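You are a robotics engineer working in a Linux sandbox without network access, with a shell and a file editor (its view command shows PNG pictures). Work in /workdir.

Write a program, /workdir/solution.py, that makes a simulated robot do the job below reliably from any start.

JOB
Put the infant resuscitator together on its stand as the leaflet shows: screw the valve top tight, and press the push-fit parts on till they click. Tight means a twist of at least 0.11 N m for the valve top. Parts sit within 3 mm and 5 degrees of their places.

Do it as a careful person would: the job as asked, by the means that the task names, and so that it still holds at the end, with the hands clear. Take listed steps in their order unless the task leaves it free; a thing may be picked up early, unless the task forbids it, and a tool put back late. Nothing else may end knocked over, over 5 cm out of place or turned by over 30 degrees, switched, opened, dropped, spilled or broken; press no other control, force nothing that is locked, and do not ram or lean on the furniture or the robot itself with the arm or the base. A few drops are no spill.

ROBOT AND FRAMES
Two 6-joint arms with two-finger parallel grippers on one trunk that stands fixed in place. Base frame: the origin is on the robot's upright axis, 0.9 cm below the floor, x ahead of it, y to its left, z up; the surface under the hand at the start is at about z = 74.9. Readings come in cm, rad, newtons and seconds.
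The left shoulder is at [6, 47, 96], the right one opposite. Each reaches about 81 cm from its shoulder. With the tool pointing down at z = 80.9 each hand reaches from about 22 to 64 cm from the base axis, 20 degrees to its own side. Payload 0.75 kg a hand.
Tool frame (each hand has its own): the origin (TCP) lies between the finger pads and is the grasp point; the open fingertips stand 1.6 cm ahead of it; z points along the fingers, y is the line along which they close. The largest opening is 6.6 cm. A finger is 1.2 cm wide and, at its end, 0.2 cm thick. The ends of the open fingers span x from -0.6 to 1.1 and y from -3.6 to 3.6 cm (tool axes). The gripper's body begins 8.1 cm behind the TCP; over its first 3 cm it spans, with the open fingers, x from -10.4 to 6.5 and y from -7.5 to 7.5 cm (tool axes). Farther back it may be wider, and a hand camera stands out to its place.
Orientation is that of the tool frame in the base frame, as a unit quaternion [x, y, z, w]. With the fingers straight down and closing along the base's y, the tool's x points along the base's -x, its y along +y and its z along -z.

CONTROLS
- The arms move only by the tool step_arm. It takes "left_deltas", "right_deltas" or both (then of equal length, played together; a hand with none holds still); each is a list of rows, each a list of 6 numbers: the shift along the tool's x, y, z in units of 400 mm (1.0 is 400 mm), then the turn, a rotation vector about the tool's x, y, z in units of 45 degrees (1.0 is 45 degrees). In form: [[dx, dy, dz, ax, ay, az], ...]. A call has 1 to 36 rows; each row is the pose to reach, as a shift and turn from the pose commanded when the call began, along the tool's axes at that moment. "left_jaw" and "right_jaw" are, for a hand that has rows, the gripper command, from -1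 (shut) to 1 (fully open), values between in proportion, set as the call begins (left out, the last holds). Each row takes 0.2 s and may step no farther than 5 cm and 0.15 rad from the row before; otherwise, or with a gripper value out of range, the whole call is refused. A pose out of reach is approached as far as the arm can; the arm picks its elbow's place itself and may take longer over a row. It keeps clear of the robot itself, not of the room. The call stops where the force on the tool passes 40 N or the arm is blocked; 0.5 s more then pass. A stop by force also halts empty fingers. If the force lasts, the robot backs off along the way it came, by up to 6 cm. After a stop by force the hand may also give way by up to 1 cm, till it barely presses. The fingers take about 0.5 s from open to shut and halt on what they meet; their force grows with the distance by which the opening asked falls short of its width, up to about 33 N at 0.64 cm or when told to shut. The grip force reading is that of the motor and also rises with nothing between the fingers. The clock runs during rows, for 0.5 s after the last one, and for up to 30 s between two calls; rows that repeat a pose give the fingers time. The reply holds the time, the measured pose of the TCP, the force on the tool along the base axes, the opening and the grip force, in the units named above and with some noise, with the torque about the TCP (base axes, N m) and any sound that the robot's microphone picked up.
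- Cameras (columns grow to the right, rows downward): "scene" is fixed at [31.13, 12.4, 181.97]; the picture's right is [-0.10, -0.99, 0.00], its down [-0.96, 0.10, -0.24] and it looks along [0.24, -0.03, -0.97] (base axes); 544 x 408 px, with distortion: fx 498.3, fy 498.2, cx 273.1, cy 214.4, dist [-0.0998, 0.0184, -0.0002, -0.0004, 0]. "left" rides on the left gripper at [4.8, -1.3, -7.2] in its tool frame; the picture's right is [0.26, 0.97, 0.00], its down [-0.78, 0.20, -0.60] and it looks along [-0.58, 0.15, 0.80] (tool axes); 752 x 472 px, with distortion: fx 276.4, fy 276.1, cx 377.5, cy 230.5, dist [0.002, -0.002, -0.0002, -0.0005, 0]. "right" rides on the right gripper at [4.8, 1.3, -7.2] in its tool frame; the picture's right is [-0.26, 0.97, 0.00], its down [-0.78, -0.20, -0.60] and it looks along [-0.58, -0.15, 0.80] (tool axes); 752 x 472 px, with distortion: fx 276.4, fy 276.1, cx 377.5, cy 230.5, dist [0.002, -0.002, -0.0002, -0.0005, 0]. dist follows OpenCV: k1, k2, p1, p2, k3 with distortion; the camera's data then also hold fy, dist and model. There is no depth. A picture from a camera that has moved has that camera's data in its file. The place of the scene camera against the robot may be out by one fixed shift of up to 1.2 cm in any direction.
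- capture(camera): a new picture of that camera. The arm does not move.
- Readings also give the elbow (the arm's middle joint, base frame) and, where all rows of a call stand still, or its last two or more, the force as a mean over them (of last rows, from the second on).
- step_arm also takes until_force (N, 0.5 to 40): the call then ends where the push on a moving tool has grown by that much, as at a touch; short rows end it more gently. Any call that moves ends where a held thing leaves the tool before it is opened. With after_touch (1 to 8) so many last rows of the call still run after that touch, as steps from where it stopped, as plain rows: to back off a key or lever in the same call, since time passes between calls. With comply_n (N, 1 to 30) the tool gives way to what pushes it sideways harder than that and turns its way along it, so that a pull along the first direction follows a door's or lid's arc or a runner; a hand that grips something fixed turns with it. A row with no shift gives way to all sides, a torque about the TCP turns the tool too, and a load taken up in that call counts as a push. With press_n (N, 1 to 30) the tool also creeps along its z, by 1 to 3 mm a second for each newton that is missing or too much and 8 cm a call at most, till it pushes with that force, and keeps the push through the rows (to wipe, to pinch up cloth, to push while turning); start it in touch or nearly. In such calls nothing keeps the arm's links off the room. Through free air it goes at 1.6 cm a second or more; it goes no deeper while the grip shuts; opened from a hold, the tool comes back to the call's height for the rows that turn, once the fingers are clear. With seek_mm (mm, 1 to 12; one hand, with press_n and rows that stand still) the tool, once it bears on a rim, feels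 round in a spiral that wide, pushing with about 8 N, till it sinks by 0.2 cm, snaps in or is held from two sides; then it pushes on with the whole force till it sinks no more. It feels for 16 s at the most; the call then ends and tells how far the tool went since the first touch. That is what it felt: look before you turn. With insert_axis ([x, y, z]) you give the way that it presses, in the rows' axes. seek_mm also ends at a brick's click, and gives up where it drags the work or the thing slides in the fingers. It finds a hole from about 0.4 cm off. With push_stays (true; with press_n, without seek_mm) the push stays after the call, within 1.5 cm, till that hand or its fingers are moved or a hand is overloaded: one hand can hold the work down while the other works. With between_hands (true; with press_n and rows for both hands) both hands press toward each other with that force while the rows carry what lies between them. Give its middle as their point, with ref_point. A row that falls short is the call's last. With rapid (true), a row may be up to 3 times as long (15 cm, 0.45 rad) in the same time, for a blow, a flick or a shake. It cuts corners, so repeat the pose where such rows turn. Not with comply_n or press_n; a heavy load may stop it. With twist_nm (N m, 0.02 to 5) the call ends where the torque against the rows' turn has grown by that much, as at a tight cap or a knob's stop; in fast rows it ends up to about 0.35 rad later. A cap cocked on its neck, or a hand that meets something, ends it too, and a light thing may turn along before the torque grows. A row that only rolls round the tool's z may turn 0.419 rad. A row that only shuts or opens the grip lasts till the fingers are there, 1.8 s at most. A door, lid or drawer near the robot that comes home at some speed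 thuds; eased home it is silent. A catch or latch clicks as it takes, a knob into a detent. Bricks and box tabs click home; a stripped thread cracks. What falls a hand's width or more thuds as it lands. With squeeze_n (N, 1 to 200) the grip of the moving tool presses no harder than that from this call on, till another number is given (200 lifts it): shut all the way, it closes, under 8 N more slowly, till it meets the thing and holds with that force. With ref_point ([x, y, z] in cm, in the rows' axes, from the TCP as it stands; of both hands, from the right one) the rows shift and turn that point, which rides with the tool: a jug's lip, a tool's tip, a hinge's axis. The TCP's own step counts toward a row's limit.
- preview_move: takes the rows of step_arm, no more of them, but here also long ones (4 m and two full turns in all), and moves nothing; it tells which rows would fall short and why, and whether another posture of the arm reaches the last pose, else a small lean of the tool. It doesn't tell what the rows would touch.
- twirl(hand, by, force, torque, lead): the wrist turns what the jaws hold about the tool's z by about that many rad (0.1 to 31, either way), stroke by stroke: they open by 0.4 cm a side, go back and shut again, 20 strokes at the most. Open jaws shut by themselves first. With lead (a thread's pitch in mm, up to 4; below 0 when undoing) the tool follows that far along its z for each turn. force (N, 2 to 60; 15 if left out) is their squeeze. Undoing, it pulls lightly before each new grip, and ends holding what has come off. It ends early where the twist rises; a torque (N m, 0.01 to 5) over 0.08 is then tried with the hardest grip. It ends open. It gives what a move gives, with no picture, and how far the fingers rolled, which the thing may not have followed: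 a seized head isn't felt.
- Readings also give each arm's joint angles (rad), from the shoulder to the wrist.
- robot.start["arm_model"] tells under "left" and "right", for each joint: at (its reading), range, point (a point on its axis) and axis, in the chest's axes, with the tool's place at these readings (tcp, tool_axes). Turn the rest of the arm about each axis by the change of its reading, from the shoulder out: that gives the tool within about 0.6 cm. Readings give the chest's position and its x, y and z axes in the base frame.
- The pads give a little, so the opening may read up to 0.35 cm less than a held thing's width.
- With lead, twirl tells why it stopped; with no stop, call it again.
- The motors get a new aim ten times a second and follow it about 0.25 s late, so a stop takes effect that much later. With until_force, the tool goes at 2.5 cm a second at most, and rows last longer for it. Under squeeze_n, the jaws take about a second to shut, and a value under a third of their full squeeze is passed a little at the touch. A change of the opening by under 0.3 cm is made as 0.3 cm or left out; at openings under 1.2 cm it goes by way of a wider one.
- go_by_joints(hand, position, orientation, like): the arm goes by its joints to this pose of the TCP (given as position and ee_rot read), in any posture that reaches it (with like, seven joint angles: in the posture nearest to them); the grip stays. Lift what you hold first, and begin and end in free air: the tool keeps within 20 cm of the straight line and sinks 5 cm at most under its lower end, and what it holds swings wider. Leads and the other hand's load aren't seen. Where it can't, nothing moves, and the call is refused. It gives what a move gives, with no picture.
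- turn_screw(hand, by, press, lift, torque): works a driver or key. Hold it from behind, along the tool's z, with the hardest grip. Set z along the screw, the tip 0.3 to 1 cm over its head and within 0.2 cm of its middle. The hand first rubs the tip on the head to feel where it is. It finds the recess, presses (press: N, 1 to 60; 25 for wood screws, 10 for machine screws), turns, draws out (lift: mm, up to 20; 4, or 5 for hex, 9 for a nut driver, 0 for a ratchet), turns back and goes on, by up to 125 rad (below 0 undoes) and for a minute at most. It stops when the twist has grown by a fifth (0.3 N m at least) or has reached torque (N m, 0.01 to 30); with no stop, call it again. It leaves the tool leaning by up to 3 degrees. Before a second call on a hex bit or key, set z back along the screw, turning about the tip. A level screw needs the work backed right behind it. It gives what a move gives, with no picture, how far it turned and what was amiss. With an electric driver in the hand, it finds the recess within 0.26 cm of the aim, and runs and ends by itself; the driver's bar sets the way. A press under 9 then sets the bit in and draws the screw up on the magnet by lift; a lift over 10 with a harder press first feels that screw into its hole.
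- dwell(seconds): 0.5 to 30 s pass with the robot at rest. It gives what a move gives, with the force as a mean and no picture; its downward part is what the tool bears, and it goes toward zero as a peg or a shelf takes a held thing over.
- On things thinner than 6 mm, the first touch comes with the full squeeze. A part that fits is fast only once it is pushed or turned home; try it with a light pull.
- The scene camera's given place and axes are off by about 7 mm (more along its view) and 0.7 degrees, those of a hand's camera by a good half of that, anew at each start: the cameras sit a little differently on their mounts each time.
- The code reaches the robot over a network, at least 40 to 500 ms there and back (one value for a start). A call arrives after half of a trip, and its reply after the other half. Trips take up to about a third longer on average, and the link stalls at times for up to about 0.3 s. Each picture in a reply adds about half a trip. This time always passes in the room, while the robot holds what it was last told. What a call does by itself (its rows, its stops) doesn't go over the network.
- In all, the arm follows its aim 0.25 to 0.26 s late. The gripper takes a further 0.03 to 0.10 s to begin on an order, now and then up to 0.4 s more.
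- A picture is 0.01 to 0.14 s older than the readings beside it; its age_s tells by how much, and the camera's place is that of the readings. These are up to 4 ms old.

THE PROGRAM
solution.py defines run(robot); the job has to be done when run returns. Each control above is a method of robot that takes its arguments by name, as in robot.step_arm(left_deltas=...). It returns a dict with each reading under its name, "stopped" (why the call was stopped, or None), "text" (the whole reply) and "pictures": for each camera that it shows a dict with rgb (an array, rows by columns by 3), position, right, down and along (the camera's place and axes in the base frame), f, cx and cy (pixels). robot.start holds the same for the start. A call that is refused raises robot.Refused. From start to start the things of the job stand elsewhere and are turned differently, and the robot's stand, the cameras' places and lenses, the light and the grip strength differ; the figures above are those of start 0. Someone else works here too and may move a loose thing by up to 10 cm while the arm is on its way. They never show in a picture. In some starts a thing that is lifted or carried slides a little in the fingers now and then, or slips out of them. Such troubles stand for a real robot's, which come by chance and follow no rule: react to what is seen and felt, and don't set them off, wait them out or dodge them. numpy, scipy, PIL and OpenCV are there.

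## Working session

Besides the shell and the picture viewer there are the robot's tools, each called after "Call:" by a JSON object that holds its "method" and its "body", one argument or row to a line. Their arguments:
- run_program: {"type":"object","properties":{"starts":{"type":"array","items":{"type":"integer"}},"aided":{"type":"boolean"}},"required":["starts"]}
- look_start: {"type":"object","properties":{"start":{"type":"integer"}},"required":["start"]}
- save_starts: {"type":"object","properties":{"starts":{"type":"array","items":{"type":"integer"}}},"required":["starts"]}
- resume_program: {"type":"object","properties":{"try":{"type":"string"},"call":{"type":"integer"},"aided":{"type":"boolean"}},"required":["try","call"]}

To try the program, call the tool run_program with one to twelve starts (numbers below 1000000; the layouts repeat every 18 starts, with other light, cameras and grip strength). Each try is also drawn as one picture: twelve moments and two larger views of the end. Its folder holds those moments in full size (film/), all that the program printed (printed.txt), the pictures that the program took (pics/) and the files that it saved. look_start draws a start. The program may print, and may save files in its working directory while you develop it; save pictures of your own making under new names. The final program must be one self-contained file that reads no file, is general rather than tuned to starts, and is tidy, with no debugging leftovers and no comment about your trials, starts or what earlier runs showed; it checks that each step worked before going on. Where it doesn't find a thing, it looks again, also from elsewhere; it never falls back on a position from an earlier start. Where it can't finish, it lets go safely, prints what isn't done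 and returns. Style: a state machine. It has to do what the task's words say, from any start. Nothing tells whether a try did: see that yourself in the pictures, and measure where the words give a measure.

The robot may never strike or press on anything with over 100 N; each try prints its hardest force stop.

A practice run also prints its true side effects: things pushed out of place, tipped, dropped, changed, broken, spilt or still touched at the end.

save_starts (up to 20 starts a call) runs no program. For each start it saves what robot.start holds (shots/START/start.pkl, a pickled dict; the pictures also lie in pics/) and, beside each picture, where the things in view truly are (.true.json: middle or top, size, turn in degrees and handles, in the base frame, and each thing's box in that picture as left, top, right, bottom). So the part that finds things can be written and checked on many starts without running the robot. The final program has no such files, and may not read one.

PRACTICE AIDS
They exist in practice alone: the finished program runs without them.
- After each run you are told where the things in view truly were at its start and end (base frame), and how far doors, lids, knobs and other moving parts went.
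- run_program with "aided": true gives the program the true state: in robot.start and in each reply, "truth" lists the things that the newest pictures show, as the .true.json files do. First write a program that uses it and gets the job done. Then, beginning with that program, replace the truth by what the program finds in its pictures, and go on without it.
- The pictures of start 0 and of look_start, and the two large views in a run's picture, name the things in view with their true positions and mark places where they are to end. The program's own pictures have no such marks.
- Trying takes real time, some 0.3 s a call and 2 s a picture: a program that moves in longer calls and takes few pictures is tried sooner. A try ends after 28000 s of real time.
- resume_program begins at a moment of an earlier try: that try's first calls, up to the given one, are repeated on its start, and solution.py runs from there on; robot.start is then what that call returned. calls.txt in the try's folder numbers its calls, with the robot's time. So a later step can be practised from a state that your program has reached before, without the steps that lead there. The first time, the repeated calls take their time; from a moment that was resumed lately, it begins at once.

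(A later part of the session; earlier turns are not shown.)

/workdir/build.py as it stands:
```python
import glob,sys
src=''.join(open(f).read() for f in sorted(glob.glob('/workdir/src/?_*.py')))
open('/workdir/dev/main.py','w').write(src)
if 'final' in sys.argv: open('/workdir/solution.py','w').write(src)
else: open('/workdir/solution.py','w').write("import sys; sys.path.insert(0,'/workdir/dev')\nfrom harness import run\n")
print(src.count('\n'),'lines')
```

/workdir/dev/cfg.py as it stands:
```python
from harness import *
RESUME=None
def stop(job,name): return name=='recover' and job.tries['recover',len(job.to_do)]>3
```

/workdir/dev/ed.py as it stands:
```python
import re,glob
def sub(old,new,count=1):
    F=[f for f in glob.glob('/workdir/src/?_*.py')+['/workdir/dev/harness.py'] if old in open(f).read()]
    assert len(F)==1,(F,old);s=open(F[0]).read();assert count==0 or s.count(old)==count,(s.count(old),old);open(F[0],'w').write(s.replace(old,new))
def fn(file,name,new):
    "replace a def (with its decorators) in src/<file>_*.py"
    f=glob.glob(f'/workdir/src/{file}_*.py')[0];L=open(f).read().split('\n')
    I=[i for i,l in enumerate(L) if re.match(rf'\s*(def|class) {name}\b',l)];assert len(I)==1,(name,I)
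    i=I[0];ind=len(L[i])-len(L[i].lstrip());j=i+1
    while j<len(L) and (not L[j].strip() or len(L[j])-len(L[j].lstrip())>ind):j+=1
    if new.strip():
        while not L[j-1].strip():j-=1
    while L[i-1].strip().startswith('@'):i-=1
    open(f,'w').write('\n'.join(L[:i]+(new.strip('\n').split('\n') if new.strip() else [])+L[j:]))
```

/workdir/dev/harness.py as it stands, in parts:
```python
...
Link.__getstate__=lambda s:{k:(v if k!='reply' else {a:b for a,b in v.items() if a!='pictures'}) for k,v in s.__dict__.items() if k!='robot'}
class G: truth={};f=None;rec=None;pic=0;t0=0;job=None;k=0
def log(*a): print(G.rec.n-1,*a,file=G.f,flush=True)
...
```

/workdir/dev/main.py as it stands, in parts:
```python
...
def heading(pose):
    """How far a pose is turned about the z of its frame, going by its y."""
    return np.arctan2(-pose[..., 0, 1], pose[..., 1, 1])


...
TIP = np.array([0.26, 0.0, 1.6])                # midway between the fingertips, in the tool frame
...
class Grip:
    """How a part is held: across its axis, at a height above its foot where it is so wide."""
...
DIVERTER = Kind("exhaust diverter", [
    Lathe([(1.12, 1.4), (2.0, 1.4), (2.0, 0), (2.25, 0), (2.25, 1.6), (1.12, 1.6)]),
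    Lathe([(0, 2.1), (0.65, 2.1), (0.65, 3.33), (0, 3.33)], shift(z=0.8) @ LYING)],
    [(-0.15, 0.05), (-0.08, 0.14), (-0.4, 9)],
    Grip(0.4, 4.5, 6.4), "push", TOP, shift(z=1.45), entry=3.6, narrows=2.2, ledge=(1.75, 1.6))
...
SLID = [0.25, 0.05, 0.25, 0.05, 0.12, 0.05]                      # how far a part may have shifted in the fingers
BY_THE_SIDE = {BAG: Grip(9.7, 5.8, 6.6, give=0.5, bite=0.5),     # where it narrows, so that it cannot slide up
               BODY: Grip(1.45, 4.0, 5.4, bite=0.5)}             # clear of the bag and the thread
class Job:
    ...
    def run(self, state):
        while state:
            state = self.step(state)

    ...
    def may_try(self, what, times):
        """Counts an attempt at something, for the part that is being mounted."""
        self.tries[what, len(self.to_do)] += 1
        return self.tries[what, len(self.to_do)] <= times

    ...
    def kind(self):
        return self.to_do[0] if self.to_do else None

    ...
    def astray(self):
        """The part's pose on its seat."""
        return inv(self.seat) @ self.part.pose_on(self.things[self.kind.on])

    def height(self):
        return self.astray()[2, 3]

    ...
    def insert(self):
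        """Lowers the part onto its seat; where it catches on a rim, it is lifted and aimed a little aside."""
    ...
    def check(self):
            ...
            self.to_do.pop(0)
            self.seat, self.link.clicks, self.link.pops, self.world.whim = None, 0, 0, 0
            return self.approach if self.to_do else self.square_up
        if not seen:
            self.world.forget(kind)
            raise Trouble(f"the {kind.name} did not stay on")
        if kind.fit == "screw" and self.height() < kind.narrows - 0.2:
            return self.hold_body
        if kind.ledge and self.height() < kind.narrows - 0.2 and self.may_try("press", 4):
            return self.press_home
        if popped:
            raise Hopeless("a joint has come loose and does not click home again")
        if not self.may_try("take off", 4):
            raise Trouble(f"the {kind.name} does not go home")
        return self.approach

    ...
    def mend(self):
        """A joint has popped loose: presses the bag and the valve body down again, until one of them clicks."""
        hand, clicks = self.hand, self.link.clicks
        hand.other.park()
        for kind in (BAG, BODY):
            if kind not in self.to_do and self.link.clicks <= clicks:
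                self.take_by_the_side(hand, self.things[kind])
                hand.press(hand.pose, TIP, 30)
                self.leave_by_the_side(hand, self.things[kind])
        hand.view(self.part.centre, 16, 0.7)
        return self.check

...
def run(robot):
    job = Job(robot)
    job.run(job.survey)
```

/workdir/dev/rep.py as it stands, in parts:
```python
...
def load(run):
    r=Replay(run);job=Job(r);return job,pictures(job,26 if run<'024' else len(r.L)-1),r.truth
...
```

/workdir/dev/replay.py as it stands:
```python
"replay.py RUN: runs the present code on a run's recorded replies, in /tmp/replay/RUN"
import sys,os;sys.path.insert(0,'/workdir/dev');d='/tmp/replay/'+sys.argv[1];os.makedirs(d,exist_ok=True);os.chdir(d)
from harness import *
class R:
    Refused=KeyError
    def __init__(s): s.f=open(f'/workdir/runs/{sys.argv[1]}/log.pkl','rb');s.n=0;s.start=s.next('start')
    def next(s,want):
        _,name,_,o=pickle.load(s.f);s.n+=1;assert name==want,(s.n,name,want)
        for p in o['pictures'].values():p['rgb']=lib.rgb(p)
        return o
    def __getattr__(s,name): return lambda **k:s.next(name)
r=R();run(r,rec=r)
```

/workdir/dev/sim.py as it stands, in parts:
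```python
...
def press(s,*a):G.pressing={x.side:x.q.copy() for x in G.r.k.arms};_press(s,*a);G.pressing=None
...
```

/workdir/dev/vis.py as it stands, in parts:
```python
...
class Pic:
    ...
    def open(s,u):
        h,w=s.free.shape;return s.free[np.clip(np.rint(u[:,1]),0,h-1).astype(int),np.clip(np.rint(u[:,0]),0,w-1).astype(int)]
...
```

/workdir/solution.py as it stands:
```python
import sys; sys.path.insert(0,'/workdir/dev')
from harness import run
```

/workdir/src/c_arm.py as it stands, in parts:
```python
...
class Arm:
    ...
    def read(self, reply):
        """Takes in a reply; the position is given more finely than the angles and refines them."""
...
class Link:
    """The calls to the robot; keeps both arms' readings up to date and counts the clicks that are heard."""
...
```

```bash
cd /workdir; cat > /tmp/e3.py <<'EOF'
import sys;sys.path.insert(0,'/workdir/dev')
from ed import *
sub('''        if kind.ledge and self.height() < kind.narrows - 0.2 and self.may_try("press", 4):
''','''        askew = kind is DIVERTER and abs(heading(self.astray())) > 0.09 and self.may_try("turn", 2)
        if kind.ledge and self.height() < kind.narrows - 0.2 and not askew and self.may_try("press", 4):
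''')
sub('class G: truth={}','Link.pops=0\nclass G: truth={}')
EOF
python /tmp/e3.py; python build.py; cd dev; python - <<'EOF'
s=open('replay.py').read()
s=s.replace("r=R();run(r,rec=r)","""r=R()
if len(sys.argv)>2:
    n=int(sys.argv[2])
    while pickle.load(r.f)[0]<n:pass
    run(r,resume=(sys.argv[1],n,*sys.argv[3:]),rec=r)
else:run(r,rec=r)""")
open('replay.py','w').write(s)
EOF
for n in 709 725 751 800; do python replay.py 030_start56 $n approach >/dev/null; grep -v "^ \|Traceback" /tmp/replay/030_start56/log.txt | cut -c1-150 | head -12; done; grep -h "CHECK exhaust" ../runs/030_*/log.txt | cut -c1-150
```

```text
2355 lines
709 STATE approach face mask t 1497 cpu 0
711    see right face mask q 0.40 sh 1.00 d 21 moved [0. 0. 0.] err [ 0.45  0.29 -0.67] tilt 0.0/19
711    dbg guess face mask 0.62 [ 28.56 -42.69  77.05] 19.06
711    found face mask [ 28.56 -42.69  77.05] tilt 19 true [27.8, -42.8, 77.3] 19
711    see right face mask q 0.77 sh 1.00 d 21 moved [-0.  0. -0.] err [ 0.76  0.11 -0.25] tilt 19.1/19
711 STATE pick face mask t 1506 cpu 2
711    dbg hold right 0.68 -35.0 0.0 [0.03 0.2  2.4  0.24 0.78 0.46]
712 PRINT pick: something is in the right arm's way
712 STATE recover face mask t 1511 cpu 3
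AssertionError: (714, 'capture', 'go_by_joints')

713 END cpu 3
725 STATE approach face mask t 1543 cpu 0
727    see right face mask q 0.42 sh 1.00 d 21 moved [0. 0. 0.] err [ 0.42  0.29 -0.66] tilt 0.0/19
727    dbg guess face mask 0.66 [ 28.54 -42.71  77.07] 18.8
727    found face mask [ 28.54 -42.71  77.07] tilt 19 true [27.8, -42.8, 77.3] 19
727    see right face mask q 0.81 sh 1.00 d 21 moved [ 0.  0. -0.] err [ 0.74  0.09 -0.24] tilt 18.8/19
727 STATE pick face mask t 1548 cpu 2
727    dbg hold right 0.3 -60.0 0.0 [-0.11  0.48  2.13  0.34  1.21  0.26]
728 PRINT pick: something is in the right arm's way
728 STATE recover face mask t 1554 cpu 3
AssertionError: (730, 'capture', 'go_by_joints')

729 END cpu 3
751 STATE approach face mask t 1599 cpu 0
753    see right face mask q 0.36 sh 1.00 d 21 moved [0. 0. 0.] err [ 0.41  0.33 -0.66] tilt 0.0/19
753    dbg guess face mask 0.62 [ 28.52 -42.69  77.02] 18.48
753    found face mask [ 28.52 -42.69  77.02] tilt 18 true [27.8, -42.8, 77.3] 19
753    see right face mask q 0.77 sh 1.00 d 21 moved [-0.01 -0.01 -0.  ] err [ 0.71  0.1  -0.29] tilt 18.5/19
753 STATE pick face mask t 1629 cpu 2
753    dbg hold right 0.29 20.0 0.0 [ 0.19  0.08  2.55  0.04  0.53 -2.38]
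754 PRINT pick: something is in the right arm's way
754 STATE recover face mask t 1634 cpu 2
AssertionError: (756, 'capture', 'go_by_joints')

755 END cpu 2
800 STATE approach face mask t 1752 cpu 0
802    see right face mask q 0.46 sh 1.00 d 24 moved [0. 0. 0.] err [ 0.38  0.3  -0.66] tilt 0.0/19
802    dbg guess face mask 0.68 [ 28.49 -42.71  77.11] 18.81
802    found face mask [ 28.49 -42.71  77.11] tilt 19 true [27.8, -42.8, 77.3] 19
802    see right face mask q 0.83 sh 1.00 d 24 moved [-0.  0. -0.] err [ 0.69  0.09 -0.19] tilt 18.8/19
802 STATE pick face mask t 1785 cpu 2
802    dbg hold right 0.26 25.0 0.06 [ 0.18  0.13  2.47  0.03  0.67 -2.53]
AssertionError: (805, 'capture', 'step_arm')

804 END cpu 3
647    dbg CHECK exhaust diverter True True [ 0.03 -0.04 -0.01] 0.68 0.69 exhaust diverter [41.2, 4.9, 96.8] yaw -116 tilt 0
688    dbg CHECK exhaust diverter True False [-0.03 -0.01  0.14] 0.36 -1.54 exhaust diverter [37.4, -3.1, 97.0] yaw -76 tilt 0
709    dbg CHECK exhaust diverter True True [-0.04  0.    0.13] 0.31 -1.42 exhaust diverter [37.4, -3.0, 96.9] yaw -77 tilt 0
688    dbg CHECK exhaust diverter True False [0.02 0.   0.14] 0.31 -0.52 exhaust diverter [38.3, -2.2, 95.0] yaw -76 tilt 0
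708    dbg CHECK exhaust diverter True True [-0.    0.01  0.12] 0.38 -0.4 exhaust diverter [38.3, -2.2, 94.9] yaw -76 tilt 0
631    dbg CHECK exhaust diverter True True [ 0.01 -0.03  0.03] 0.61 0.47 exhaust diverter [36.1, -5.0, 94.9] yaw -126 tilt 0
773    dbg CHECK exhaust diverter True False [-0.04 -0.02  0.1 ] 0.23 -0.46 exhaust diverter [41.9, -4.2, 95.2] yaw -122 tilt 0
792    dbg CHECK exhaust diverter True True [-0.04 -0.02  0.09] 0.2 -0.3 exhaust diverter [42.0, -4.1, 95.1] yaw -122 tilt 0
657    dbg CHECK exhaust diverter True True [-0.01 -0.02 -0.  ] 0.65 0.45 exhaust diverter [38.0, -2.9, 95.4] yaw -91 tilt 0
684    dbg CHECK exhaust diverter True True [ 0.04 -0.01  0.02] 1.17 -1.19 exhaust diverter [42.7, -4.8, 96.2] yaw -151 tilt 0
632    dbg CHECK exhaust diverter True False [-0.02  0.03  0.11] 0.3 0.04 exhaust diverter [37.1, 2.4, 96.7] yaw -58 tilt 0
648    dbg CHECK exhaust diverter True True [-0.01  0.04  0.1 ] 0.63 0.06 exhaust diverter [37.2, 2.5, 96.6] yaw -58 tilt 0
760    dbg CHECK exhaust diverter True True [ 0.02 -0.03  0.  ] 0.91 0.85 exhaust diverter [42.7, -6.8, 96.6] yaw -135 tilt 0
```

```bash
cd /workdir; cp dev/cfg.py dev/cfg0.py; cat >> dev/cfg.py <<'EOF'
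RESUME=('030_start61',941,'check')
Link.pops=1
EOF
ls runs/030_start61/ck | grep "^09[34]"; sed -n 935,945p runs/030_start61/calls.txt | cut -c1-150
```

```text
0931_push.pkl
0938_release.pkl
0941_check.pkl
0943_press_home.pkl
935 1748.8 s step_arm
936 1750.0 s step_arm
937 1751.4 s step_arm
938 1752.7 s step_arm
939 1753.9 s step_arm
940 1755.7 s step_arm
941 1759.6 s step_arm
942 1759.7 s capture
943 1760.2 s capture
944 1765.6 s step_arm
945 1770.2 s step_arm
```

Call:
{"method": "resume_program", "body": {
  "try": "030_start61",
  "call": 941,
  "aided": true
}}

```text
start 61: the program ran to its end; ended at 1828 s after 32 calls; force stops 0; side effects: none; picture: runs/031_start61/film.png
truly, at the start (base frame, cm): resuscitator stand middle [50.8, 3.3, 75.0], turned -25.0 degrees; intake housing middle [39.9, 26.8, 77.0], turned -101.0 degrees; intake disc middle [28.9, 25.4, 73.8], turned -40.0 degrees; lip valve middle [57.4, -25.7, 75.2], turned 6.0 degrees; membrane ring middle [51.0, -35.2, 74.5], turned -76.0 degrees; resuscitator bag middle [39.0, 35.9, 77.1], turned 145.0 degrees; valve body middle [50.3, 26.6, 76.0], turned -13.0 degrees; valve top middle [49.2, -28.2, 76.5], turned -76.0 degrees; exhaust diverter middle [55.6, -19.3, 74.8], turned -122.0 degrees; face mask middle [43.0, -34.1, 75.2], turned 20.0 degrees; pressure limiter middle [66.2, -21.3, 74.2], turned 113.0 degrees; valve parts tray middle [54.6, -26.8, 73.9], turned -76.0 degrees; bag parts tray middle [43.5, 28.7, 73.9], turned -79.0 degrees; resuscitator leaflet middle [76.8, -7.5, 86.4], turned -79.0 degrees
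truly, at the end (base frame, cm): resuscitator stand middle [41.7, -4.6, 75.0], turned -32.0 degrees; resuscitator bag middle [41.7, -4.6, 84.5], turned 95.0 degrees; valve body middle [40.6, -6.3, 91.8], turned -122.0 degrees; valve top middle [41.7, -4.6, 95.3], turned -50.0 degrees; exhaust diverter middle [42.0, -4.1, 95.1], turned -122.0 degrees; face mask middle [41.7, -4.6, 97.9], turned -36.0 degrees; pressure limiter middle [39.0, -8.9, 93.8], turned 128.0 degrees; bag parts tray middle [43.5, 28.7, 73.9], turned -79.0 degrees; valve parts tray middle [54.6, -26.9, 73.9], turned -76.0 degrees
The resuscitator is put together.
```

```bash
cd /workdir; cut -c1-170 runs/031_start61/log.txt; cp dev/cfg0.py dev/cfg.py
```

```text
941 STATE check pressure limiter t 1760 cpu 0
942    see left valve top q 0.65 sh 0.24 d 17 moved [-0.  0.  0.] err [ 0.16  0.27 -0.01] tilt 0.4/0
942    see left exhaust diverter q 0.74 sh 0.34 d 17 moved [-0.01  0.02  0.01] err [ 0.19  0.24 -0.  ] tilt 0.6/0
942    see left face mask q 0.68 sh 0.76 d 16 moved [ 0.06 -0.03 -0.02] err [ 0.25  0.25 -0.  ] tilt 0.3/0
942    see left pressure limiter q 0.81 sh 0.91 d 18 moved [ 0.06 -0.02  0.05] err [ 0.25  0.16 -0.01] tilt 3.8/0
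943    see right valve top q 0.70 sh 0.23 d 17 moved [ 0.01 -0.   -0.  ] err [ 0.21  0.26 -0.03] tilt 0.4/0
943    see right membrane ring q 0.00 sh 0.06 d 18 moved [0. 0. 0.] err [0.24 0.23 0.03] tilt 0.4/0
943    see right exhaust diverter q 0.64 sh 0.33 d 18 moved [ 0.01 -0.   -0.  ] err [ 0.24  0.21 -0.02] tilt 0.4/0
943    see right face mask q 0.63 sh 0.46 d 18 moved [-0.   -0.01  0.  ] err [ 0.25  0.23 -0.  ] tilt 0.4/0
943    see right pressure limiter q 0.67 sh 0.71 d 13 moved [-0.01  0.02 -0.02] err [ 0.23  0.17 -0.03] tilt 2.8/0
943    dbg CHECK pressure limiter True False [-0.01 -0.06  0.05] 2.72 0.02 pressure limiter [39.1, -8.8, 93.8] yaw 128 tilt 0
943 STATE mend pressure limiter t 1760 cpu 1
947    see right bag q 0.67 sh 0.55 d 17 moved [-0.11 -0.08  0.  ] err [0.17 0.15 0.02] tilt 0.8/0
948    line right miss [-0.04 -0.02 -0.13] q [ 0.86  0.52  2.2  -0.04 -0.98  0.01] dq [ 1.8 -0.3  0.8  4.2  5.5 -2.6] lean 81
949    see right bag q 0.64 sh 0.53 d 14 moved [-0.01 -0.02  0.  ] err [0.16 0.13 0.03] tilt 0.9/0
950    line right miss [-0.04  0.11  0.  ] q [ 0.86  0.57  2.1  -0.05 -0.95  0.02] dq [-0.7  3.5 -2.2 -8.  -5.8 -0.2] lean 81
951    line right miss [ 0.05 -0.06 -0.24] q [ 0.86  0.57  2.1  -0.04 -0.94  0.02] dq [-0.7  4.2 -0.7  2.1  1.3 -0.3] lean 81
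955    jaw right (0, 6) gap 5.9 force 6.6
956    jaw right (0, 200.0) gap 5.85 force 30.4
965   !! ['heard: snap']
965    dbg press 28 [-0.14 -0.19 -0.15] [4.6, 4.8, 18.1]
967    jaw right (6.6,) gap 6.6 force 0.0
968    line right miss [-0.02 -0.01  0.11] q [ 0.85  0.45  2.34 -0.05 -1.06  0.01] dq [-0.5 -2.9  1.5 -1.8 -0.5 -4. ] lean 81
970 STATE check pressure limiter t 1821 cpu 2
972    see right valve top q 0.63 sh 0.32 d 20 moved [-0.02 -0.07  0.01] err [-0.02 -0.04 -0.03] tilt 0.6/0
972    see right exhaust diverter q 0.68 sh 0.51 d 20 moved [ 0.08  0.09 -0.  ] err [ 0.1   0.02 -0.02] tilt 0.9/0
972    see right face mask q 0.77 sh 1.00 d 19 moved [0.06 0.09 0.  ] err [0.15 0.11 0.01] tilt 0.6/0
972    see right pressure limiter q 0.68 sh 1.00 d 17 moved [-0.05  0.09  0.01] err [ 0.26  0.22 -0.04] tilt 2.3/0
972    dbg CHECK pressure limiter True True [ 0.02 -0.04  0.06] 2.2 0.01 pressure limiter [39.0, -8.9, 93.8] yaw 128 tilt 0
972 STATE square_up  t 1821 cpu 3
972    dbg askew -0.27 valve body [40.6, -6.3, 91.8] yaw -122 tilt 0 stand [41.7, -4.6, 75.0] yaw -32 tilt 0
972 STATE finish  t 1821 cpu 3
973 PRINT The resuscitator is put together.
973 END cpu 3
```

View /workdir/runs/031_start61/film.png

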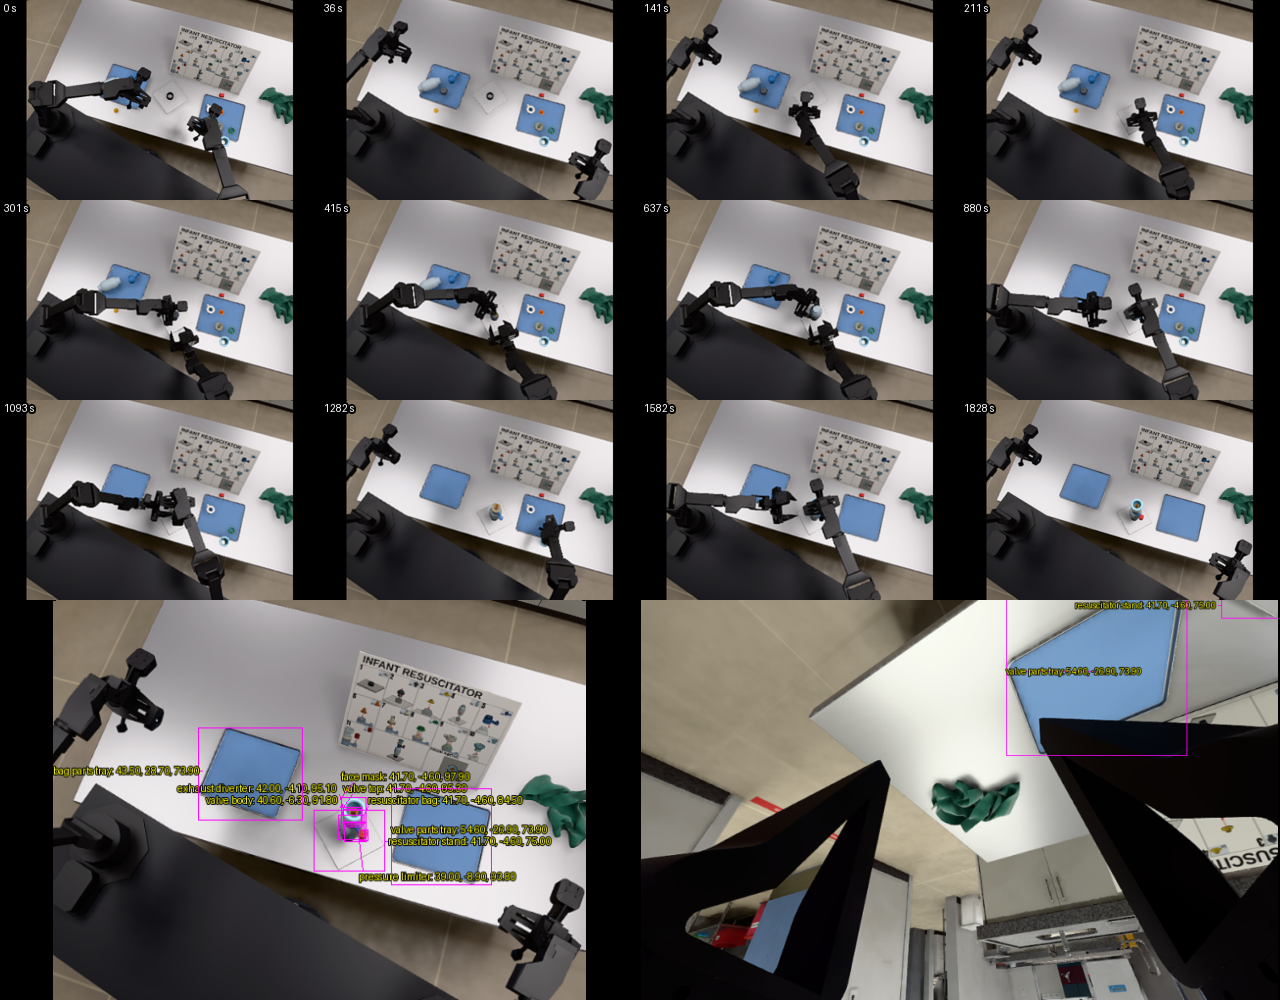

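```bash
cd /workdir; python - <<'EOF'
import sys;sys.path.insert(0,'/workdir/dev')
from ed import *
sub('hand.press(hand.pose, TIP, 30)','hand.press(hand.pose, TIP, 36)')
sub('Grip(9.7, 5.8, 6.6, give=0.5, bite=0.5),     #','Grip(9.7, 5.95, 6.6, give=0.5, bite=0.5),    #')
EOF
python build.py; cd dev; OMP_NUM_THREADS=1 OPENBLAS_NUM_THREADS=1 timeout 560 python sim.py 'range(18)' '[0]' 2>&1 | tail -22 | cut -c1-200
```

```text
2355 lines
(0, 0) [41.  5.] way(0.8, 0):hold_body pd:rter
(1, 0) [35. -9.] pd:body
(3, 0) [38. -3.] pd:body way(0.8, 0):hold_body
(4, 0) [39. -4.] pd:iter
(6, 0) [44. -8.] pd:body
(7, 0) [38.  3.] way(0.8, 0):hold_body pd:iter
(8, 0) [40.  5.] way(0.8, 0):hold_body
(9, 0) [39. -4.] way(0.8, 0):hold_body
(10, 0) [37.  2.] way(0.8, 0):hold_body way(0.8, 15):approach
(12, 0) [38.  2.] way(0.8, 0):approach pd:rter
(14, 0) [38.  3.] way(0.8, 15):approach
(17, 0) [40. -4.] way(0.8, 0):carry pd:body way(0.8, 15):hold_body
cpu 33.364082103000015
```

Call:
{"method": "run_program", "body": {
  "starts": [64,66,67,71,72,73,74,75,76,77,79,88],
  "aided": true
}}

```text
start 64: the program ran to its end; ended at 1814 s after 862 calls; force stops 0; side effects: none; picture: runs/032_start64/film.png
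truly, at the start (base frame, cm): resuscitator stand middle [42.9, 1.9, 76.5], turned 24.0 degrees; intake housing middle [41.5, 31.1, 78.5], turned 84.0 degrees; intake disc middle [40.0, 25.0, 76.1], turned -167.0 degrees; lip valve middle [56.7, -16.4, 76.0], turned 69.0 degrees; membrane ring middle [34.6, -35.6, 76.1], turned -81.0 degrees; resuscitator bag middle [50.7, 24.8, 78.6], turned 32.0 degrees; valve body middle [35.9, 42.5, 76.7], turned 54.0 degrees; valve top middle [30.8, -29.2, 78.0], turned 118.0 degrees; exhaust diverter middle [42.5, -26.7, 76.4], turned -102.0 degrees; face mask middle [45.6, -34.9, 77.5], turned 31.0 degrees; pressure limiter middle [55.6, -28.7, 75.8], turned -179.0 degrees; valve parts tray middle [38.9, -27.6, 75.4], turned -81.0 degrees; bag parts tray middle [45.9, 28.7, 75.4], turned -103.0 degrees; resuscitator leaflet middle [74.0, -20.4, 88.0], turned -103.0 degrees
truly, at the end (base frame, cm): resuscitator stand middle [37.0, 2.8, 76.5], turned 21.0 degrees; intake housing middle [37.0, 2.8, 79.0], turned 49.0 degrees; resuscitator bag middle [37.0, 2.8, 86.1], turned 94.0 degrees; valve body middle [37.8, 0.9, 93.4], turned -67.0 degrees; valve top middle [37.0, 2.8, 96.9], turned 17.0 degrees; exhaust diverter middle [36.8, 3.3, 96.6], turned -66.0 degrees; face mask middle [37.0, 2.8, 99.5], turned -6.0 degrees; pressure limiter middle [38.9, -1.8, 95.4], turned -100.0 degrees; valve parts tray middle [38.9, -27.6, 75.4], turned -81.0 degrees; bag parts tray middle [45.9, 28.7, 75.4], turned -103.0 degrees; theatre towel middle [58.0, -59.5, 77.0], its own corners [[55.8, -61.4, 74.8], [51.8, -69.8, 78.0], [60.8, -66.8, 78.5], [62.8, -52.2, 74.8]], 19% lying open
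pick: the right arm was stopped: stopped in row 10 (right hand): the held thing left the tool; the commanded pose is now the measured one
align: the membrane ring has left the fingers
The resuscitator is put together.

start 66: the program ran to its end; ended at 2405 s after 1142 calls; force stops 0; side effects: resus limiter is still touched; picture: runs/032_start66/film.png
truly, at the start (base frame, cm): resuscitator stand middle [41.7, 14.4, 74.9], turned 20.0 degrees; intake housing middle [54.1, 26.6, 76.1], turned 160.0 degrees; intake disc middle [37.8, 46.8, 74.5], turned 50.0 degrees; lip valve middle [55.9, -19.6, 75.1], turned 71.0 degrees; membrane ring middle [50.6, -9.7, 74.4], turned -3.0 degrees; resuscitator bag middle [57.3, 42.5, 76.2], turned -10.0 degrees; valve body middle [29.9, 42.6, 75.9], turned 154.0 degrees; valve top middle [47.9, -17.5, 76.4], turned -167.0 degrees; exhaust diverter middle [61.6, -9.6, 74.7], turned 71.0 degrees; face mask middle [63.9, -25.1, 75.9], turned -158.0 degrees; pressure limiter middle [48.8, -28.2, 74.9], turned 90.0 degrees; bag parts tray middle [40.7, 38.4, 73.8], turned -85.0 degrees
truly, at the end (base frame, cm): resuscitator stand middle [33.7, 13.2, 74.9], turned 29.0 degrees; intake housing middle [33.7, 13.2, 77.4], turned 80.0 degrees; resuscitator bag middle [33.7, 13.2, 84.4], turned 94.0 degrees; valve body middle [34.9, 11.5, 91.7], turned -54.0 degrees; valve top middle [33.7, 13.2, 95.2], turned -126.0 degrees; exhaust diverter middle [33.4, 13.7, 95.0], turned -58.0 degrees; face mask middle [33.7, 13.2, 97.8], turned -144.0 degrees; bag parts tray middle [40.6, 38.4, 73.8], turned -85.0 degrees; valve parts tray middle [55.0, -18.0, 73.8], turned -79.0 degrees
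calibrate: the stand is no longer where it was
check: the pressure limiter did not stay on
check: the pressure limiter did not stay on
check: the pressure limiter did not stay on
check: the pressure limiter did not stay on

start 67: the program ran to its end; ended at 2264 s after 932 calls; force stops 0; side effects: none; picture: runs/032_start67/film.png
truly, at the start (base frame, cm): resuscitator stand middle [57.3, -2.1, 75.0], turned -50.0 degrees; intake housing middle [48.6, 29.6, 77.0], turned 83.0 degrees; intake disc middle [66.4, 23.6, 73.8], turned -14.0 degrees; lip valve middle [56.8, -20.3, 74.5], turned 113.0 degrees; membrane ring middle [53.7, -39.0, 74.6], turned 156.0 degrees; resuscitator bag middle [58.4, 34.0, 77.1], turned 125.0 degrees; valve body middle [49.1, 16.5, 76.0], turned -39.0 degrees; valve top middle [45.5, -33.2, 76.5], turned -95.0 degrees; exhaust diverter middle [58.9, -29.1, 74.9], turned 88.0 degrees; face mask middle [55.2, -48.0, 75.2], turned -143.0 degrees; pressure limiter middle [51.3, -25.3, 75.1], turned -124.0 degrees; valve parts tray middle [51.0, -33.7, 73.9], turned -95.0 degrees; bag parts tray middle [53.2, 25.8, 73.9], turned -77.0 degrees; resuscitator leaflet middle [78.8, -30.4, 86.5], turned -101.0 degrees
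truly, at the end (base frame, cm): resuscitator stand middle [46.0, -9.3, 75.0], turned -46.0 degrees; intake housing middle [45.9, -9.3, 77.5], turned -17.0 degrees; resuscitator bag middle [45.9, -9.3, 84.5], turned 102.0 degrees; valve body middle [44.5, -10.7, 91.8], turned -136.0 degrees; valve top middle [45.9, -9.3, 95.3], turned 5.0 degrees; exhaust diverter middle [46.3, -8.9, 95.1], turned -135.0 degrees; face mask middle [45.9, -9.3, 97.9], turned -105.0 degrees; pressure limiter middle [42.4, -12.8, 93.8], turned 159.0 degrees; valve parts tray middle [51.0, -33.7, 73.9], turned -95.0 degrees; bag parts tray middle [53.0, 25.8, 73.9], turned -77.0 degrees
The resuscitator is put together.

start 71: the program ran to its end; ended at 2229 s after 913 calls; force stops 0; side effects: none; picture: runs/032_start71/film.png
truly, at the start (base frame, cm): resuscitator stand middle [57.4, -11.7, 75.0], turned -92.0 degrees; intake housing middle [46.4, 19.2, 77.0], turned -8.0 degrees; intake disc middle [47.1, 30.8, 74.6], turned 102.0 degrees; lip valve middle [52.9, -44.1, 74.5], turned -44.0 degrees; membrane ring middle [55.8, -33.9, 73.7], turned -116.0 degrees; resuscitator bag middle [58.4, 30.4, 77.1], turned -98.0 degrees; valve body middle [56.8, 17.1, 76.0], turned 93.0 degrees; valve top middle [34.3, -31.1, 76.5], turned -97.0 degrees; exhaust diverter middle [40.3, -24.1, 74.8], turned 81.0 degrees; face mask middle [41.5, -37.4, 76.0], turned -45.0 degrees; pressure limiter middle [39.8, -30.2, 75.0], turned 20.0 degrees; valve parts tray middle [39.7, -31.8, 73.9], turned -97.0 degrees; resuscitator leaflet middle [73.7, -39.0, 86.5], turned -109.0 degrees; bag parts tray middle [54.6, 24.0, 73.9], turned -103.0 degrees
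truly, at the end (base frame, cm): resuscitator stand middle [39.6, -3.7, 75.0], turned -85.0 degrees; resuscitator bag middle [39.7, -3.7, 84.5], turned 112.0 degrees; valve top middle [39.7, -3.7, 95.3], turned -179.0 degrees; exhaust diverter middle [39.6, -3.1, 95.1], turned -84.0 degrees; face mask middle [39.7, -3.7, 97.9], turned -92.0 degrees; pressure limiter middle [40.3, -8.6, 93.8], turned -156.0 degrees; valve parts tray middle [39.7, -31.8, 73.9], turned -97.0 degrees; theatre towel middle [50.8, -70.9, 75.4], its own corners [[48.3, -72.3, 73.3], [42.8, -79.9, 76.4], [52.2, -78.6, 77.0], [56.8, -64.6, 73.3]], 19% lying open; bag parts tray middle [54.6, 24.0, 73.9], turned -103.0 degrees
The resuscitator is put together.

start 72: the program ran to its end; ended at 1732 s after 834 calls; force stops 0; side effects: none; picture: runs/032_start72/film.png
truly, at the start (base frame, cm): resuscitator stand middle [56.5, 13.4, 76.7], turned 157.0 degrees; intake housing middle [38.7, 34.9, 78.7], turned -80.0 degrees; intake disc middle [60.5, 39.0, 75.5], turned 126.0 degrees; lip valve middle [39.9, -12.5, 76.2], turned -172.0 degrees; membrane ring middle [47.8, -31.4, 76.2], turned -90.0 degrees; resuscitator bag middle [37.9, 45.5, 78.8], turned 86.0 degrees; valve body middle [47.6, 38.5, 77.7], turned 79.0 degrees; valve top middle [46.7, -25.3, 78.2], turned 77.0 degrees; exhaust diverter middle [58.2, -21.0, 76.5], turned 48.0 degrees; face mask middle [58.2, -31.5, 77.7], turned 135.0 degrees; pressure limiter middle [45.7, -8.0, 75.9], turned 83.0 degrees; bag parts tray middle [43.1, 41.3, 75.6], turned -80.0 degrees; valve parts tray middle [53.3, -24.2, 75.6], turned -90.0 degrees
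truly, at the end (base frame, cm): resuscitator stand middle [40.9, 4.5, 76.7], turned 156.0 degrees; intake housing middle [40.9, 4.6, 79.2], turned -35.0 degrees; resuscitator bag middle [40.9, 4.6, 86.2], turned 148.0 degrees; valve body middle [40.2, 2.7, 93.5], turned -112.0 degrees; valve top middle [40.9, 4.6, 97.0], turned 179.0 degrees; exhaust diverter middle [41.2, 5.1, 96.8], turned -112.0 degrees; face mask middle [40.9, 4.6, 99.6], turned 128.0 degrees; pressure limiter middle [39.1, -0.1, 95.5], turned -128.0 degrees; bag parts tray middle [43.1, 41.3, 75.6], turned -80.0 degrees; valve parts tray middle [53.3, -24.2, 75.6], turned -90.0 degrees
The resuscitator is put together.

start 73: the program ran to its end; ended at 1836 s after 783 calls; force stops 0; side effects: none; picture: runs/032_start73/film.png
truly, at the start (base frame, cm): resuscitator stand middle [40.6, -13.4, 75.9], turned -179.0 degrees; intake housing middle [56.3, 30.0, 77.1], turned 6.0 degrees; intake disc middle [38.0, 28.2, 74.7], turned 171.0 degrees; lip valve middle [31.2, -27.8, 75.3], turned 14.0 degrees; membrane ring middle [30.1, -33.9, 74.6], turned -45.0 degrees; resuscitator bag middle [56.2, 17.0, 78.0], turned 171.0 degrees; valve body middle [48.4, 12.8, 76.9], turned 106.0 degrees; valve top middle [38.5, -42.7, 77.4], turned 137.0 degrees; exhaust diverter middle [47.2, -36.1, 75.7], turned -142.0 degrees; face mask middle [46.9, -55.2, 76.9], turned 92.0 degrees; pressure limiter middle [39.7, -49.1, 75.9], turned 27.0 degrees; bag parts tray middle [50.1, 11.3, 74.8], turned -85.0 degrees; valve parts tray middle [41.9, -44.3, 74.8], turned -101.0 degrees; resuscitator leaflet middle [71.6, -37.2, 87.3], turned -91.0 degrees
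truly, at the end (base frame, cm): resuscitator stand middle [33.1, -16.9, 75.9], turned 179.0 degrees; intake housing middle [33.1, -16.9, 78.4], turned -17.0 degrees; lip valve middle [33.1, -16.8, 95.3], turned 86.0 degrees; resuscitator bag middle [33.1, -16.9, 85.4], turned 144.0 degrees; valve body middle [33.0, -18.9, 92.7], turned -92.0 degrees; valve top middle [33.1, -16.9, 96.2], turned 164.0 degrees; exhaust diverter middle [33.1, -16.3, 96.0], turned -92.0 degrees; face mask middle [33.1, -16.9, 98.8], turned 156.0 degrees; pressure limiter middle [32.9, -21.9, 94.7], turned -51.0 degrees; valve parts tray middle [41.9, -44.3, 74.8], turned -101.0 degrees; resuscitator leaflet middle [71.6, -37.2, 87.3], turned -91.0 degrees
align: the stand is no longer where it was
The resuscitator is put together.

start 74: the program ran to its end; ended at 1697 s after 768 calls; force stops 0; side effects: none; picture: runs/032_start74/film.png
truly, at the start (base frame, cm): resuscitator stand middle [53.7, -9.6, 76.8], turned 77.0 degrees; intake housing middle [45.1, 15.9, 78.8], turned -129.0 degrees; intake disc middle [46.1, 22.7, 76.4], turned 18.0 degrees; lip valve middle [34.8, -27.3, 76.2], turned 145.0 degrees; membrane ring middle [43.0, -56.8, 75.5], turned 124.0 degrees; resuscitator bag middle [61.7, 24.9, 79.0], turned 163.0 degrees; valve body middle [59.9, 9.9, 77.8], turned 34.0 degrees; valve top middle [38.2, -38.3, 78.3], turned -176.0 degrees; exhaust diverter middle [44.5, -43.4, 76.6], turned 95.0 degrees; face mask middle [28.4, -43.2, 77.0], turned 71.0 degrees; pressure limiter middle [39.4, -50.7, 76.8], turned -73.0 degrees; bag parts tray middle [53.0, 19.5, 75.7], turned -106.0 degrees; valve parts tray middle [41.3, -42.4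, 75.7], turned -99.0 degrees; resuscitator leaflet middle [67.0, -44.3, 88.2], turned -102.0 degrees
truly, at the end (base frame, cm): resuscitator stand middle [37.6, -4.0, 76.8], turned 82.0 degrees; intake housing middle [37.6, -4.0, 79.3], turned -146.0 degrees; resuscitator bag middle [37.6, -4.0, 86.3], turned 107.0 degrees; valve body middle [37.4, -6.0, 93.6], turned -96.0 degrees; valve top middle [37.6, -4.0, 97.1], turned -34.0 degrees; exhaust diverter middle [37.7, -3.4, 96.9], turned -96.0 degrees; face mask middle [37.6, -4.0, 99.7], turned -12.0 degrees; pressure limiter middle [37.1, -9.0, 95.6], turned -115.0 degrees; valve parts tray middle [41.3, -42.4, 75.7], turned -99.0 degrees; resuscitator leaflet middle [67.0, -44.3, 88.2], turned -102.0 degrees; theatre towel middle [47.4, -75.2, 77.2], its own corners [[44.9, -76.7, 75.0], [39.6, -84.3, 78.2], [49.0, -82.9, 78.8], [53.4, -68.8, 75.0]], 19% lying open; bag parts tray middle [53.0, 19.5, 75.7], turned -106.0 degrees
The resuscitator is put together.

start 75: the program ran to its end; ended at 1876 s after 898 calls; force stops 0; side effects: none; picture: runs/032_start75/film.png
truly, at the start (base frame, cm): resuscitator stand middle [52.8, -0.8, 74.8], turned 103.0 degrees; intake housing middle [44.5, 35.5, 76.8], turned -169.0 degrees; intake disc middle [48.6, 21.0, 74.4], turned -110.0 degrees; lip valve middle [53.7, -42.4, 74.3], turned -159.0 degrees; membrane ring middle [37.5, -42.6, 74.4], turned 87.0 degrees; resuscitator bag middle [52.4, 33.9, 76.9], turned -173.0 degrees; valve body middle [58.7, 18.0, 75.0], turned 107.0 degrees; valve top middle [37.7, -29.1, 76.3], turned 175.0 degrees; exhaust diverter middle [44.8, -27.8, 74.7], turned -99.0 degrees; face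 mask middle [36.5, -35.9, 75.8], turned 159.0 degrees; pressure limiter middle [53.1, -20.2, 74.1], turned -39.0 degrees; valve parts tray middle [40.5, -33.2, 73.7], turned -99.0 degrees; bag parts tray middle [48.8, 27.3, 73.7], turned -108.0 degrees; resuscitator leaflet middle [71.6, -25.0, 86.3], turned -100.0 degrees
truly, at the end (base frame, cm): resuscitator stand middle [38.3, -2.9, 74.8], turned 110.0 degrees; intake housing middle [38.4, -2.9, 77.3], turned 111.0 degrees; resuscitator bag middle [38.4, -2.9, 84.3], turned 106.0 degrees; valve body middle [39.0, -4.8, 91.6], turned -71.0 degrees; valve top middle [38.4, -2.9, 95.1], turned -61.0 degrees; exhaust diverter middle [38.2, -2.4, 94.9], turned -75.0 degrees; face mask middle [38.4, -2.9, 97.8], turned 101.0 degrees; pressure limiter middle [40.0, -7.6, 93.6], turned -103.0 degrees; valve parts tray middle [40.5, -33.2, 73.7], turned -99.0 degrees; bag parts tray middle [48.8, 27.3, 73.7], turned -108.0 degrees; theatre towel middle [54.5, -65.9, 75.2], its own corners [[52.1, -67.6, 73.1], [47.3, -75.6, 76.2], [56.6, -73.4, 76.8], [59.9, -59.1, 73.1]], 19% lying open
The resuscitator is put together.

start 76: the program ran to its end; ended at 1860 s after 813 calls; force stops 0; side effects: none; picture: runs/032_start76/film.png
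truly, at the start (base frame, cm): resuscitator stand middle [52.1, 1.8, 75.4], turned -72.0 degrees; intake housing middle [54.8, 17.6, 76.6], turned 129.0 degrees; intake disc middle [43.6, 24.9, 75.0], turned 149.0 degrees; lip valve middle [57.5, -17.0, 75.7], turned 177.0 degrees; membrane ring middle [60.7, -21.9, 74.9], turned 107.0 degrees; resuscitator bag middle [38.6, 32.0, 77.5], turned -79.0 degrees; valve body middle [55.4, 37.3, 76.4], turned -8.0 degrees; valve top middle [48.2, -28.4, 76.9], turned -80.0 degrees; exhaust diverter middle [61.6, -35.0, 75.2], turned 6.0 degrees; face mask middle [39.0, -16.7, 75.6], turned -5.0 degrees; pressure limiter middle [66.3, -29.6, 74.6], turned -79.0 degrees; bag parts tray middle [47.8, 31.3, 74.3], turned -67.0 degrees
truly, at the end (base frame, cm): resuscitator stand middle [39.0, -2.5, 75.4], turned -68.0 degrees; intake housing middle [39.0, -2.5, 77.9], turned 107.0 degrees; lip valve middle [39.0, -2.5, 94.9], turned 163.0 degrees; resuscitator bag middle [39.0, -2.5, 84.9], turned 106.0 degrees; valve body middle [39.7, -4.4, 92.2], turned -71.0 degrees; valve top middle [39.0, -2.5, 95.7], turned -49.0 degrees; exhaust diverter middle [38.8, -2.0, 95.5], turned -72.0 degrees; face mask middle [39.0, -2.5, 98.3], turned -85.0 degrees; pressure limiter middle [40.6, -7.2, 94.2], turned -128.0 degrees; bag parts tray middle [47.8, 31.3, 74.3], turned -67.0 degrees; valve parts tray middle [53.3, -27.4, 74.3], turned -80.0 degrees
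pick: the exhaust diverter is no longer where it was
The resuscitator is put together.

start 77: the program ran to its end; ended at 1586 s after 720 calls; force stops 0; side effects: none; picture: runs/032_start77/film.png
truly, at the start (base frame, cm): resuscitator stand middle [50.6, -10.1, 74.8], turned 47.0 degrees; intake housing middle [60.4, 25.3, 76.0], turned 1.0 degrees; intake disc middle [43.6, 20.9, 74.4], turned 97.0 degrees; lip valve middle [52.7, -41.4, 74.3], turned 66.0 degrees; membrane ring middle [26.8, -31.9, 73.6], turned 39.0 degrees; resuscitator bag middle [50.8, 24.4, 80.3], turned -80.0 degrees; valve body middle [55.9, 15.2, 75.8], turned -9.0 degrees; valve top middle [38.4, -24.4, 76.3], turned 109.0 degrees; exhaust diverter middle [44.6, -31.5, 74.7], turned -128.0 degrees; face mask middle [44.0, -50.2, 75.0], turned -117.0 degrees; pressure limiter middle [51.2, -33.6, 74.9], turned -38.0 degrees; bag parts tray middle [46.6, 19.1, 73.7], turned -80.0 degrees; valve parts tray middle [41.8, -33.5, 73.7], turned -103.0 degrees; resuscitator leaflet middle [75.6, -33.0, 86.3], turned -93.0 degrees
truly, at the end (base frame, cm): resuscitator stand middle [36.1, -5.1, 74.8], turned 53.0 degrees; intake housing middle [36.2, -5.1, 77.3], turned -96.0 degrees; resuscitator bag middle [36.2, -5.1, 84.3], turned -120.0 degrees; valve body middle [35.0, -6.7, 91.6], turned -126.0 degrees; valve top middle [36.2, -5.1, 95.1], turned 133.0 degrees; exhaust diverter middle [36.5, -4.6, 94.9], turned -126.0 degrees; face mask middle [36.2, -5.1, 97.8], turned -147.0 degrees; pressure limiter middle [33.2, -9.1, 93.6], turned -118.0 degrees; valve parts tray middle [41.8, -33.5, 73.7], turned -103.0 degrees; theatre towel middle [53.8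, -68.5, 75.2], its own corners [[51.5, -70.3, 73.1], [47.0, -78.4, 76.2], [56.1, -76.0, 76.8], [59.1, -61.6, 73.1]], 19% lying open; bag parts tray middle [46.6, 19.1, 73.7], turned -80.0 degrees
The resuscitator is put together.

start 79: the program ran to its end; ended at 1843 s after 884 calls; force stops 0; side effects: none; picture: runs/032_start79/film.png
truly, at the start (base frame, cm): resuscitator stand middle [50.8, 3.3, 75.0], turned -25.0 degrees; intake housing middle [39.9, 26.8, 77.0], turned -101.0 degrees; intake disc middle [28.9, 25.4, 73.8], turned -40.0 degrees; lip valve middle [57.4, -25.8, 75.2], turned 6.0 degrees; membrane ring middle [50.9, -35.2, 74.5], turned -76.0 degrees; resuscitator bag middle [39.0, 35.9, 77.1], turned 145.0 degrees; valve body middle [50.3, 26.6, 76.0], turned -13.0 degrees; valve top middle [49.2, -28.2, 76.5], turned -76.0 degrees; exhaust diverter middle [55.6, -19.3, 74.8], turned -122.0 degrees; face mask middle [43.0, -34.1, 75.2], turned 20.0 degrees; pressure limiter middle [66.2, -21.3, 74.2], turned 113.0 degrees; bag parts tray middle [43.5, 28.6, 73.9], turned -79.0 degrees; valve parts tray middle [54.6, -26.9, 73.9], turned -76.0 degrees; resuscitator leaflet middle [76.8, -7.5, 86.4], turned -79.0 degrees
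truly, at the end (base frame, cm): resuscitator stand middle [38.2, 2.5, 75.0], turned -30.0 degrees; resuscitator bag middle [38.2, 2.6, 84.5], turned 65.0 degrees; valve body middle [37.2, 0.8, 91.8], turned -121.0 degrees; valve top middle [38.2, 2.6, 95.3], turned -2.0 degrees; exhaust diverter middle [38.5, 3.1, 95.1], turned -121.0 degrees; face mask middle [38.2, 2.6, 97.9], turned -32.0 degrees; pressure limiter middle [35.7, -1.7, 93.8], turned -174.0 degrees; bag parts tray middle [43.5, 28.6, 73.9], turned -79.0 degrees; valve parts tray middle [54.6, -26.9, 73.9], turned -76.0 degrees
The resuscitator is put together.

start 88: the program ran to its end; ended at 1606 s after 838 calls; force stops 0; side effects: none; picture: runs/032_start88/film.png
truly, at the start (base frame, cm): resuscitator stand middle [50.6, -3.5, 75.6], turned -121.0 degrees; intake housing middle [62.3, 28.5, 76.8], turned 151.0 degrees; intake disc middle [39.3, 29.6, 75.2], turned -77.0 degrees; lip valve middle [41.5, -27.6, 75.9], turned 10.0 degrees; membrane ring middle [48.7, -40.7, 75.1], turned -8.0 degrees; resuscitator bag middle [47.8, 31.3, 77.7], turned -43.0 degrees; valve body middle [45.6, 20.8, 76.6], turned -71.0 degrees; valve top middle [44.7, -34.6, 77.1], turned -84.0 degrees; exhaust diverter middle [53.0, -27.5, 75.4], turned -84.0 degrees; face mask middle [58.7, -47.3, 75.8], turned 128.0 degrees; pressure limiter middle [58.2, -29.2, 75.6], turned -143.0 degrees; valve parts tray middle [50.2, -33.9, 74.5], turned -84.0 degrees; bag parts tray middle [44.3, 26.7, 74.5], turned -100.0 degrees
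truly, at the end (base frame, cm): resuscitator stand middle [39.9, -5.2, 75.6], turned -124.0 degrees; intake housing middle [39.9, -5.1, 78.1], turned 111.0 degrees; resuscitator bag middle [39.9, -5.1, 85.1], turned 90.0 degrees; valve body middle [38.8, -6.8, 92.4], turned -124.0 degrees; valve top middle [39.9, -5.1, 95.9], turned -48.0 degrees; exhaust diverter middle [40.2, -4.7, 95.7], turned -124.0 degrees; face mask middle [39.9, -5.1, 98.5], turned 180.0 degrees; pressure limiter middle [37.1, -9.3, 94.4], turned -81.0 degrees; valve parts tray middle [50.2, -33.9, 74.5], turned -84.0 degrees; bag parts tray middle [44.3, 26.7, 74.5], turned -100.0 degrees; theatre towel middle [63.6, -64.7, 76.0], its own corners [[61.5, -66.7, 73.9], [57.8, -75.3, 77.0], [66.7, -72.0, 77.6], [68.2, -57.3, 73.9]], 19% lying open
The resuscitator is put together.
```

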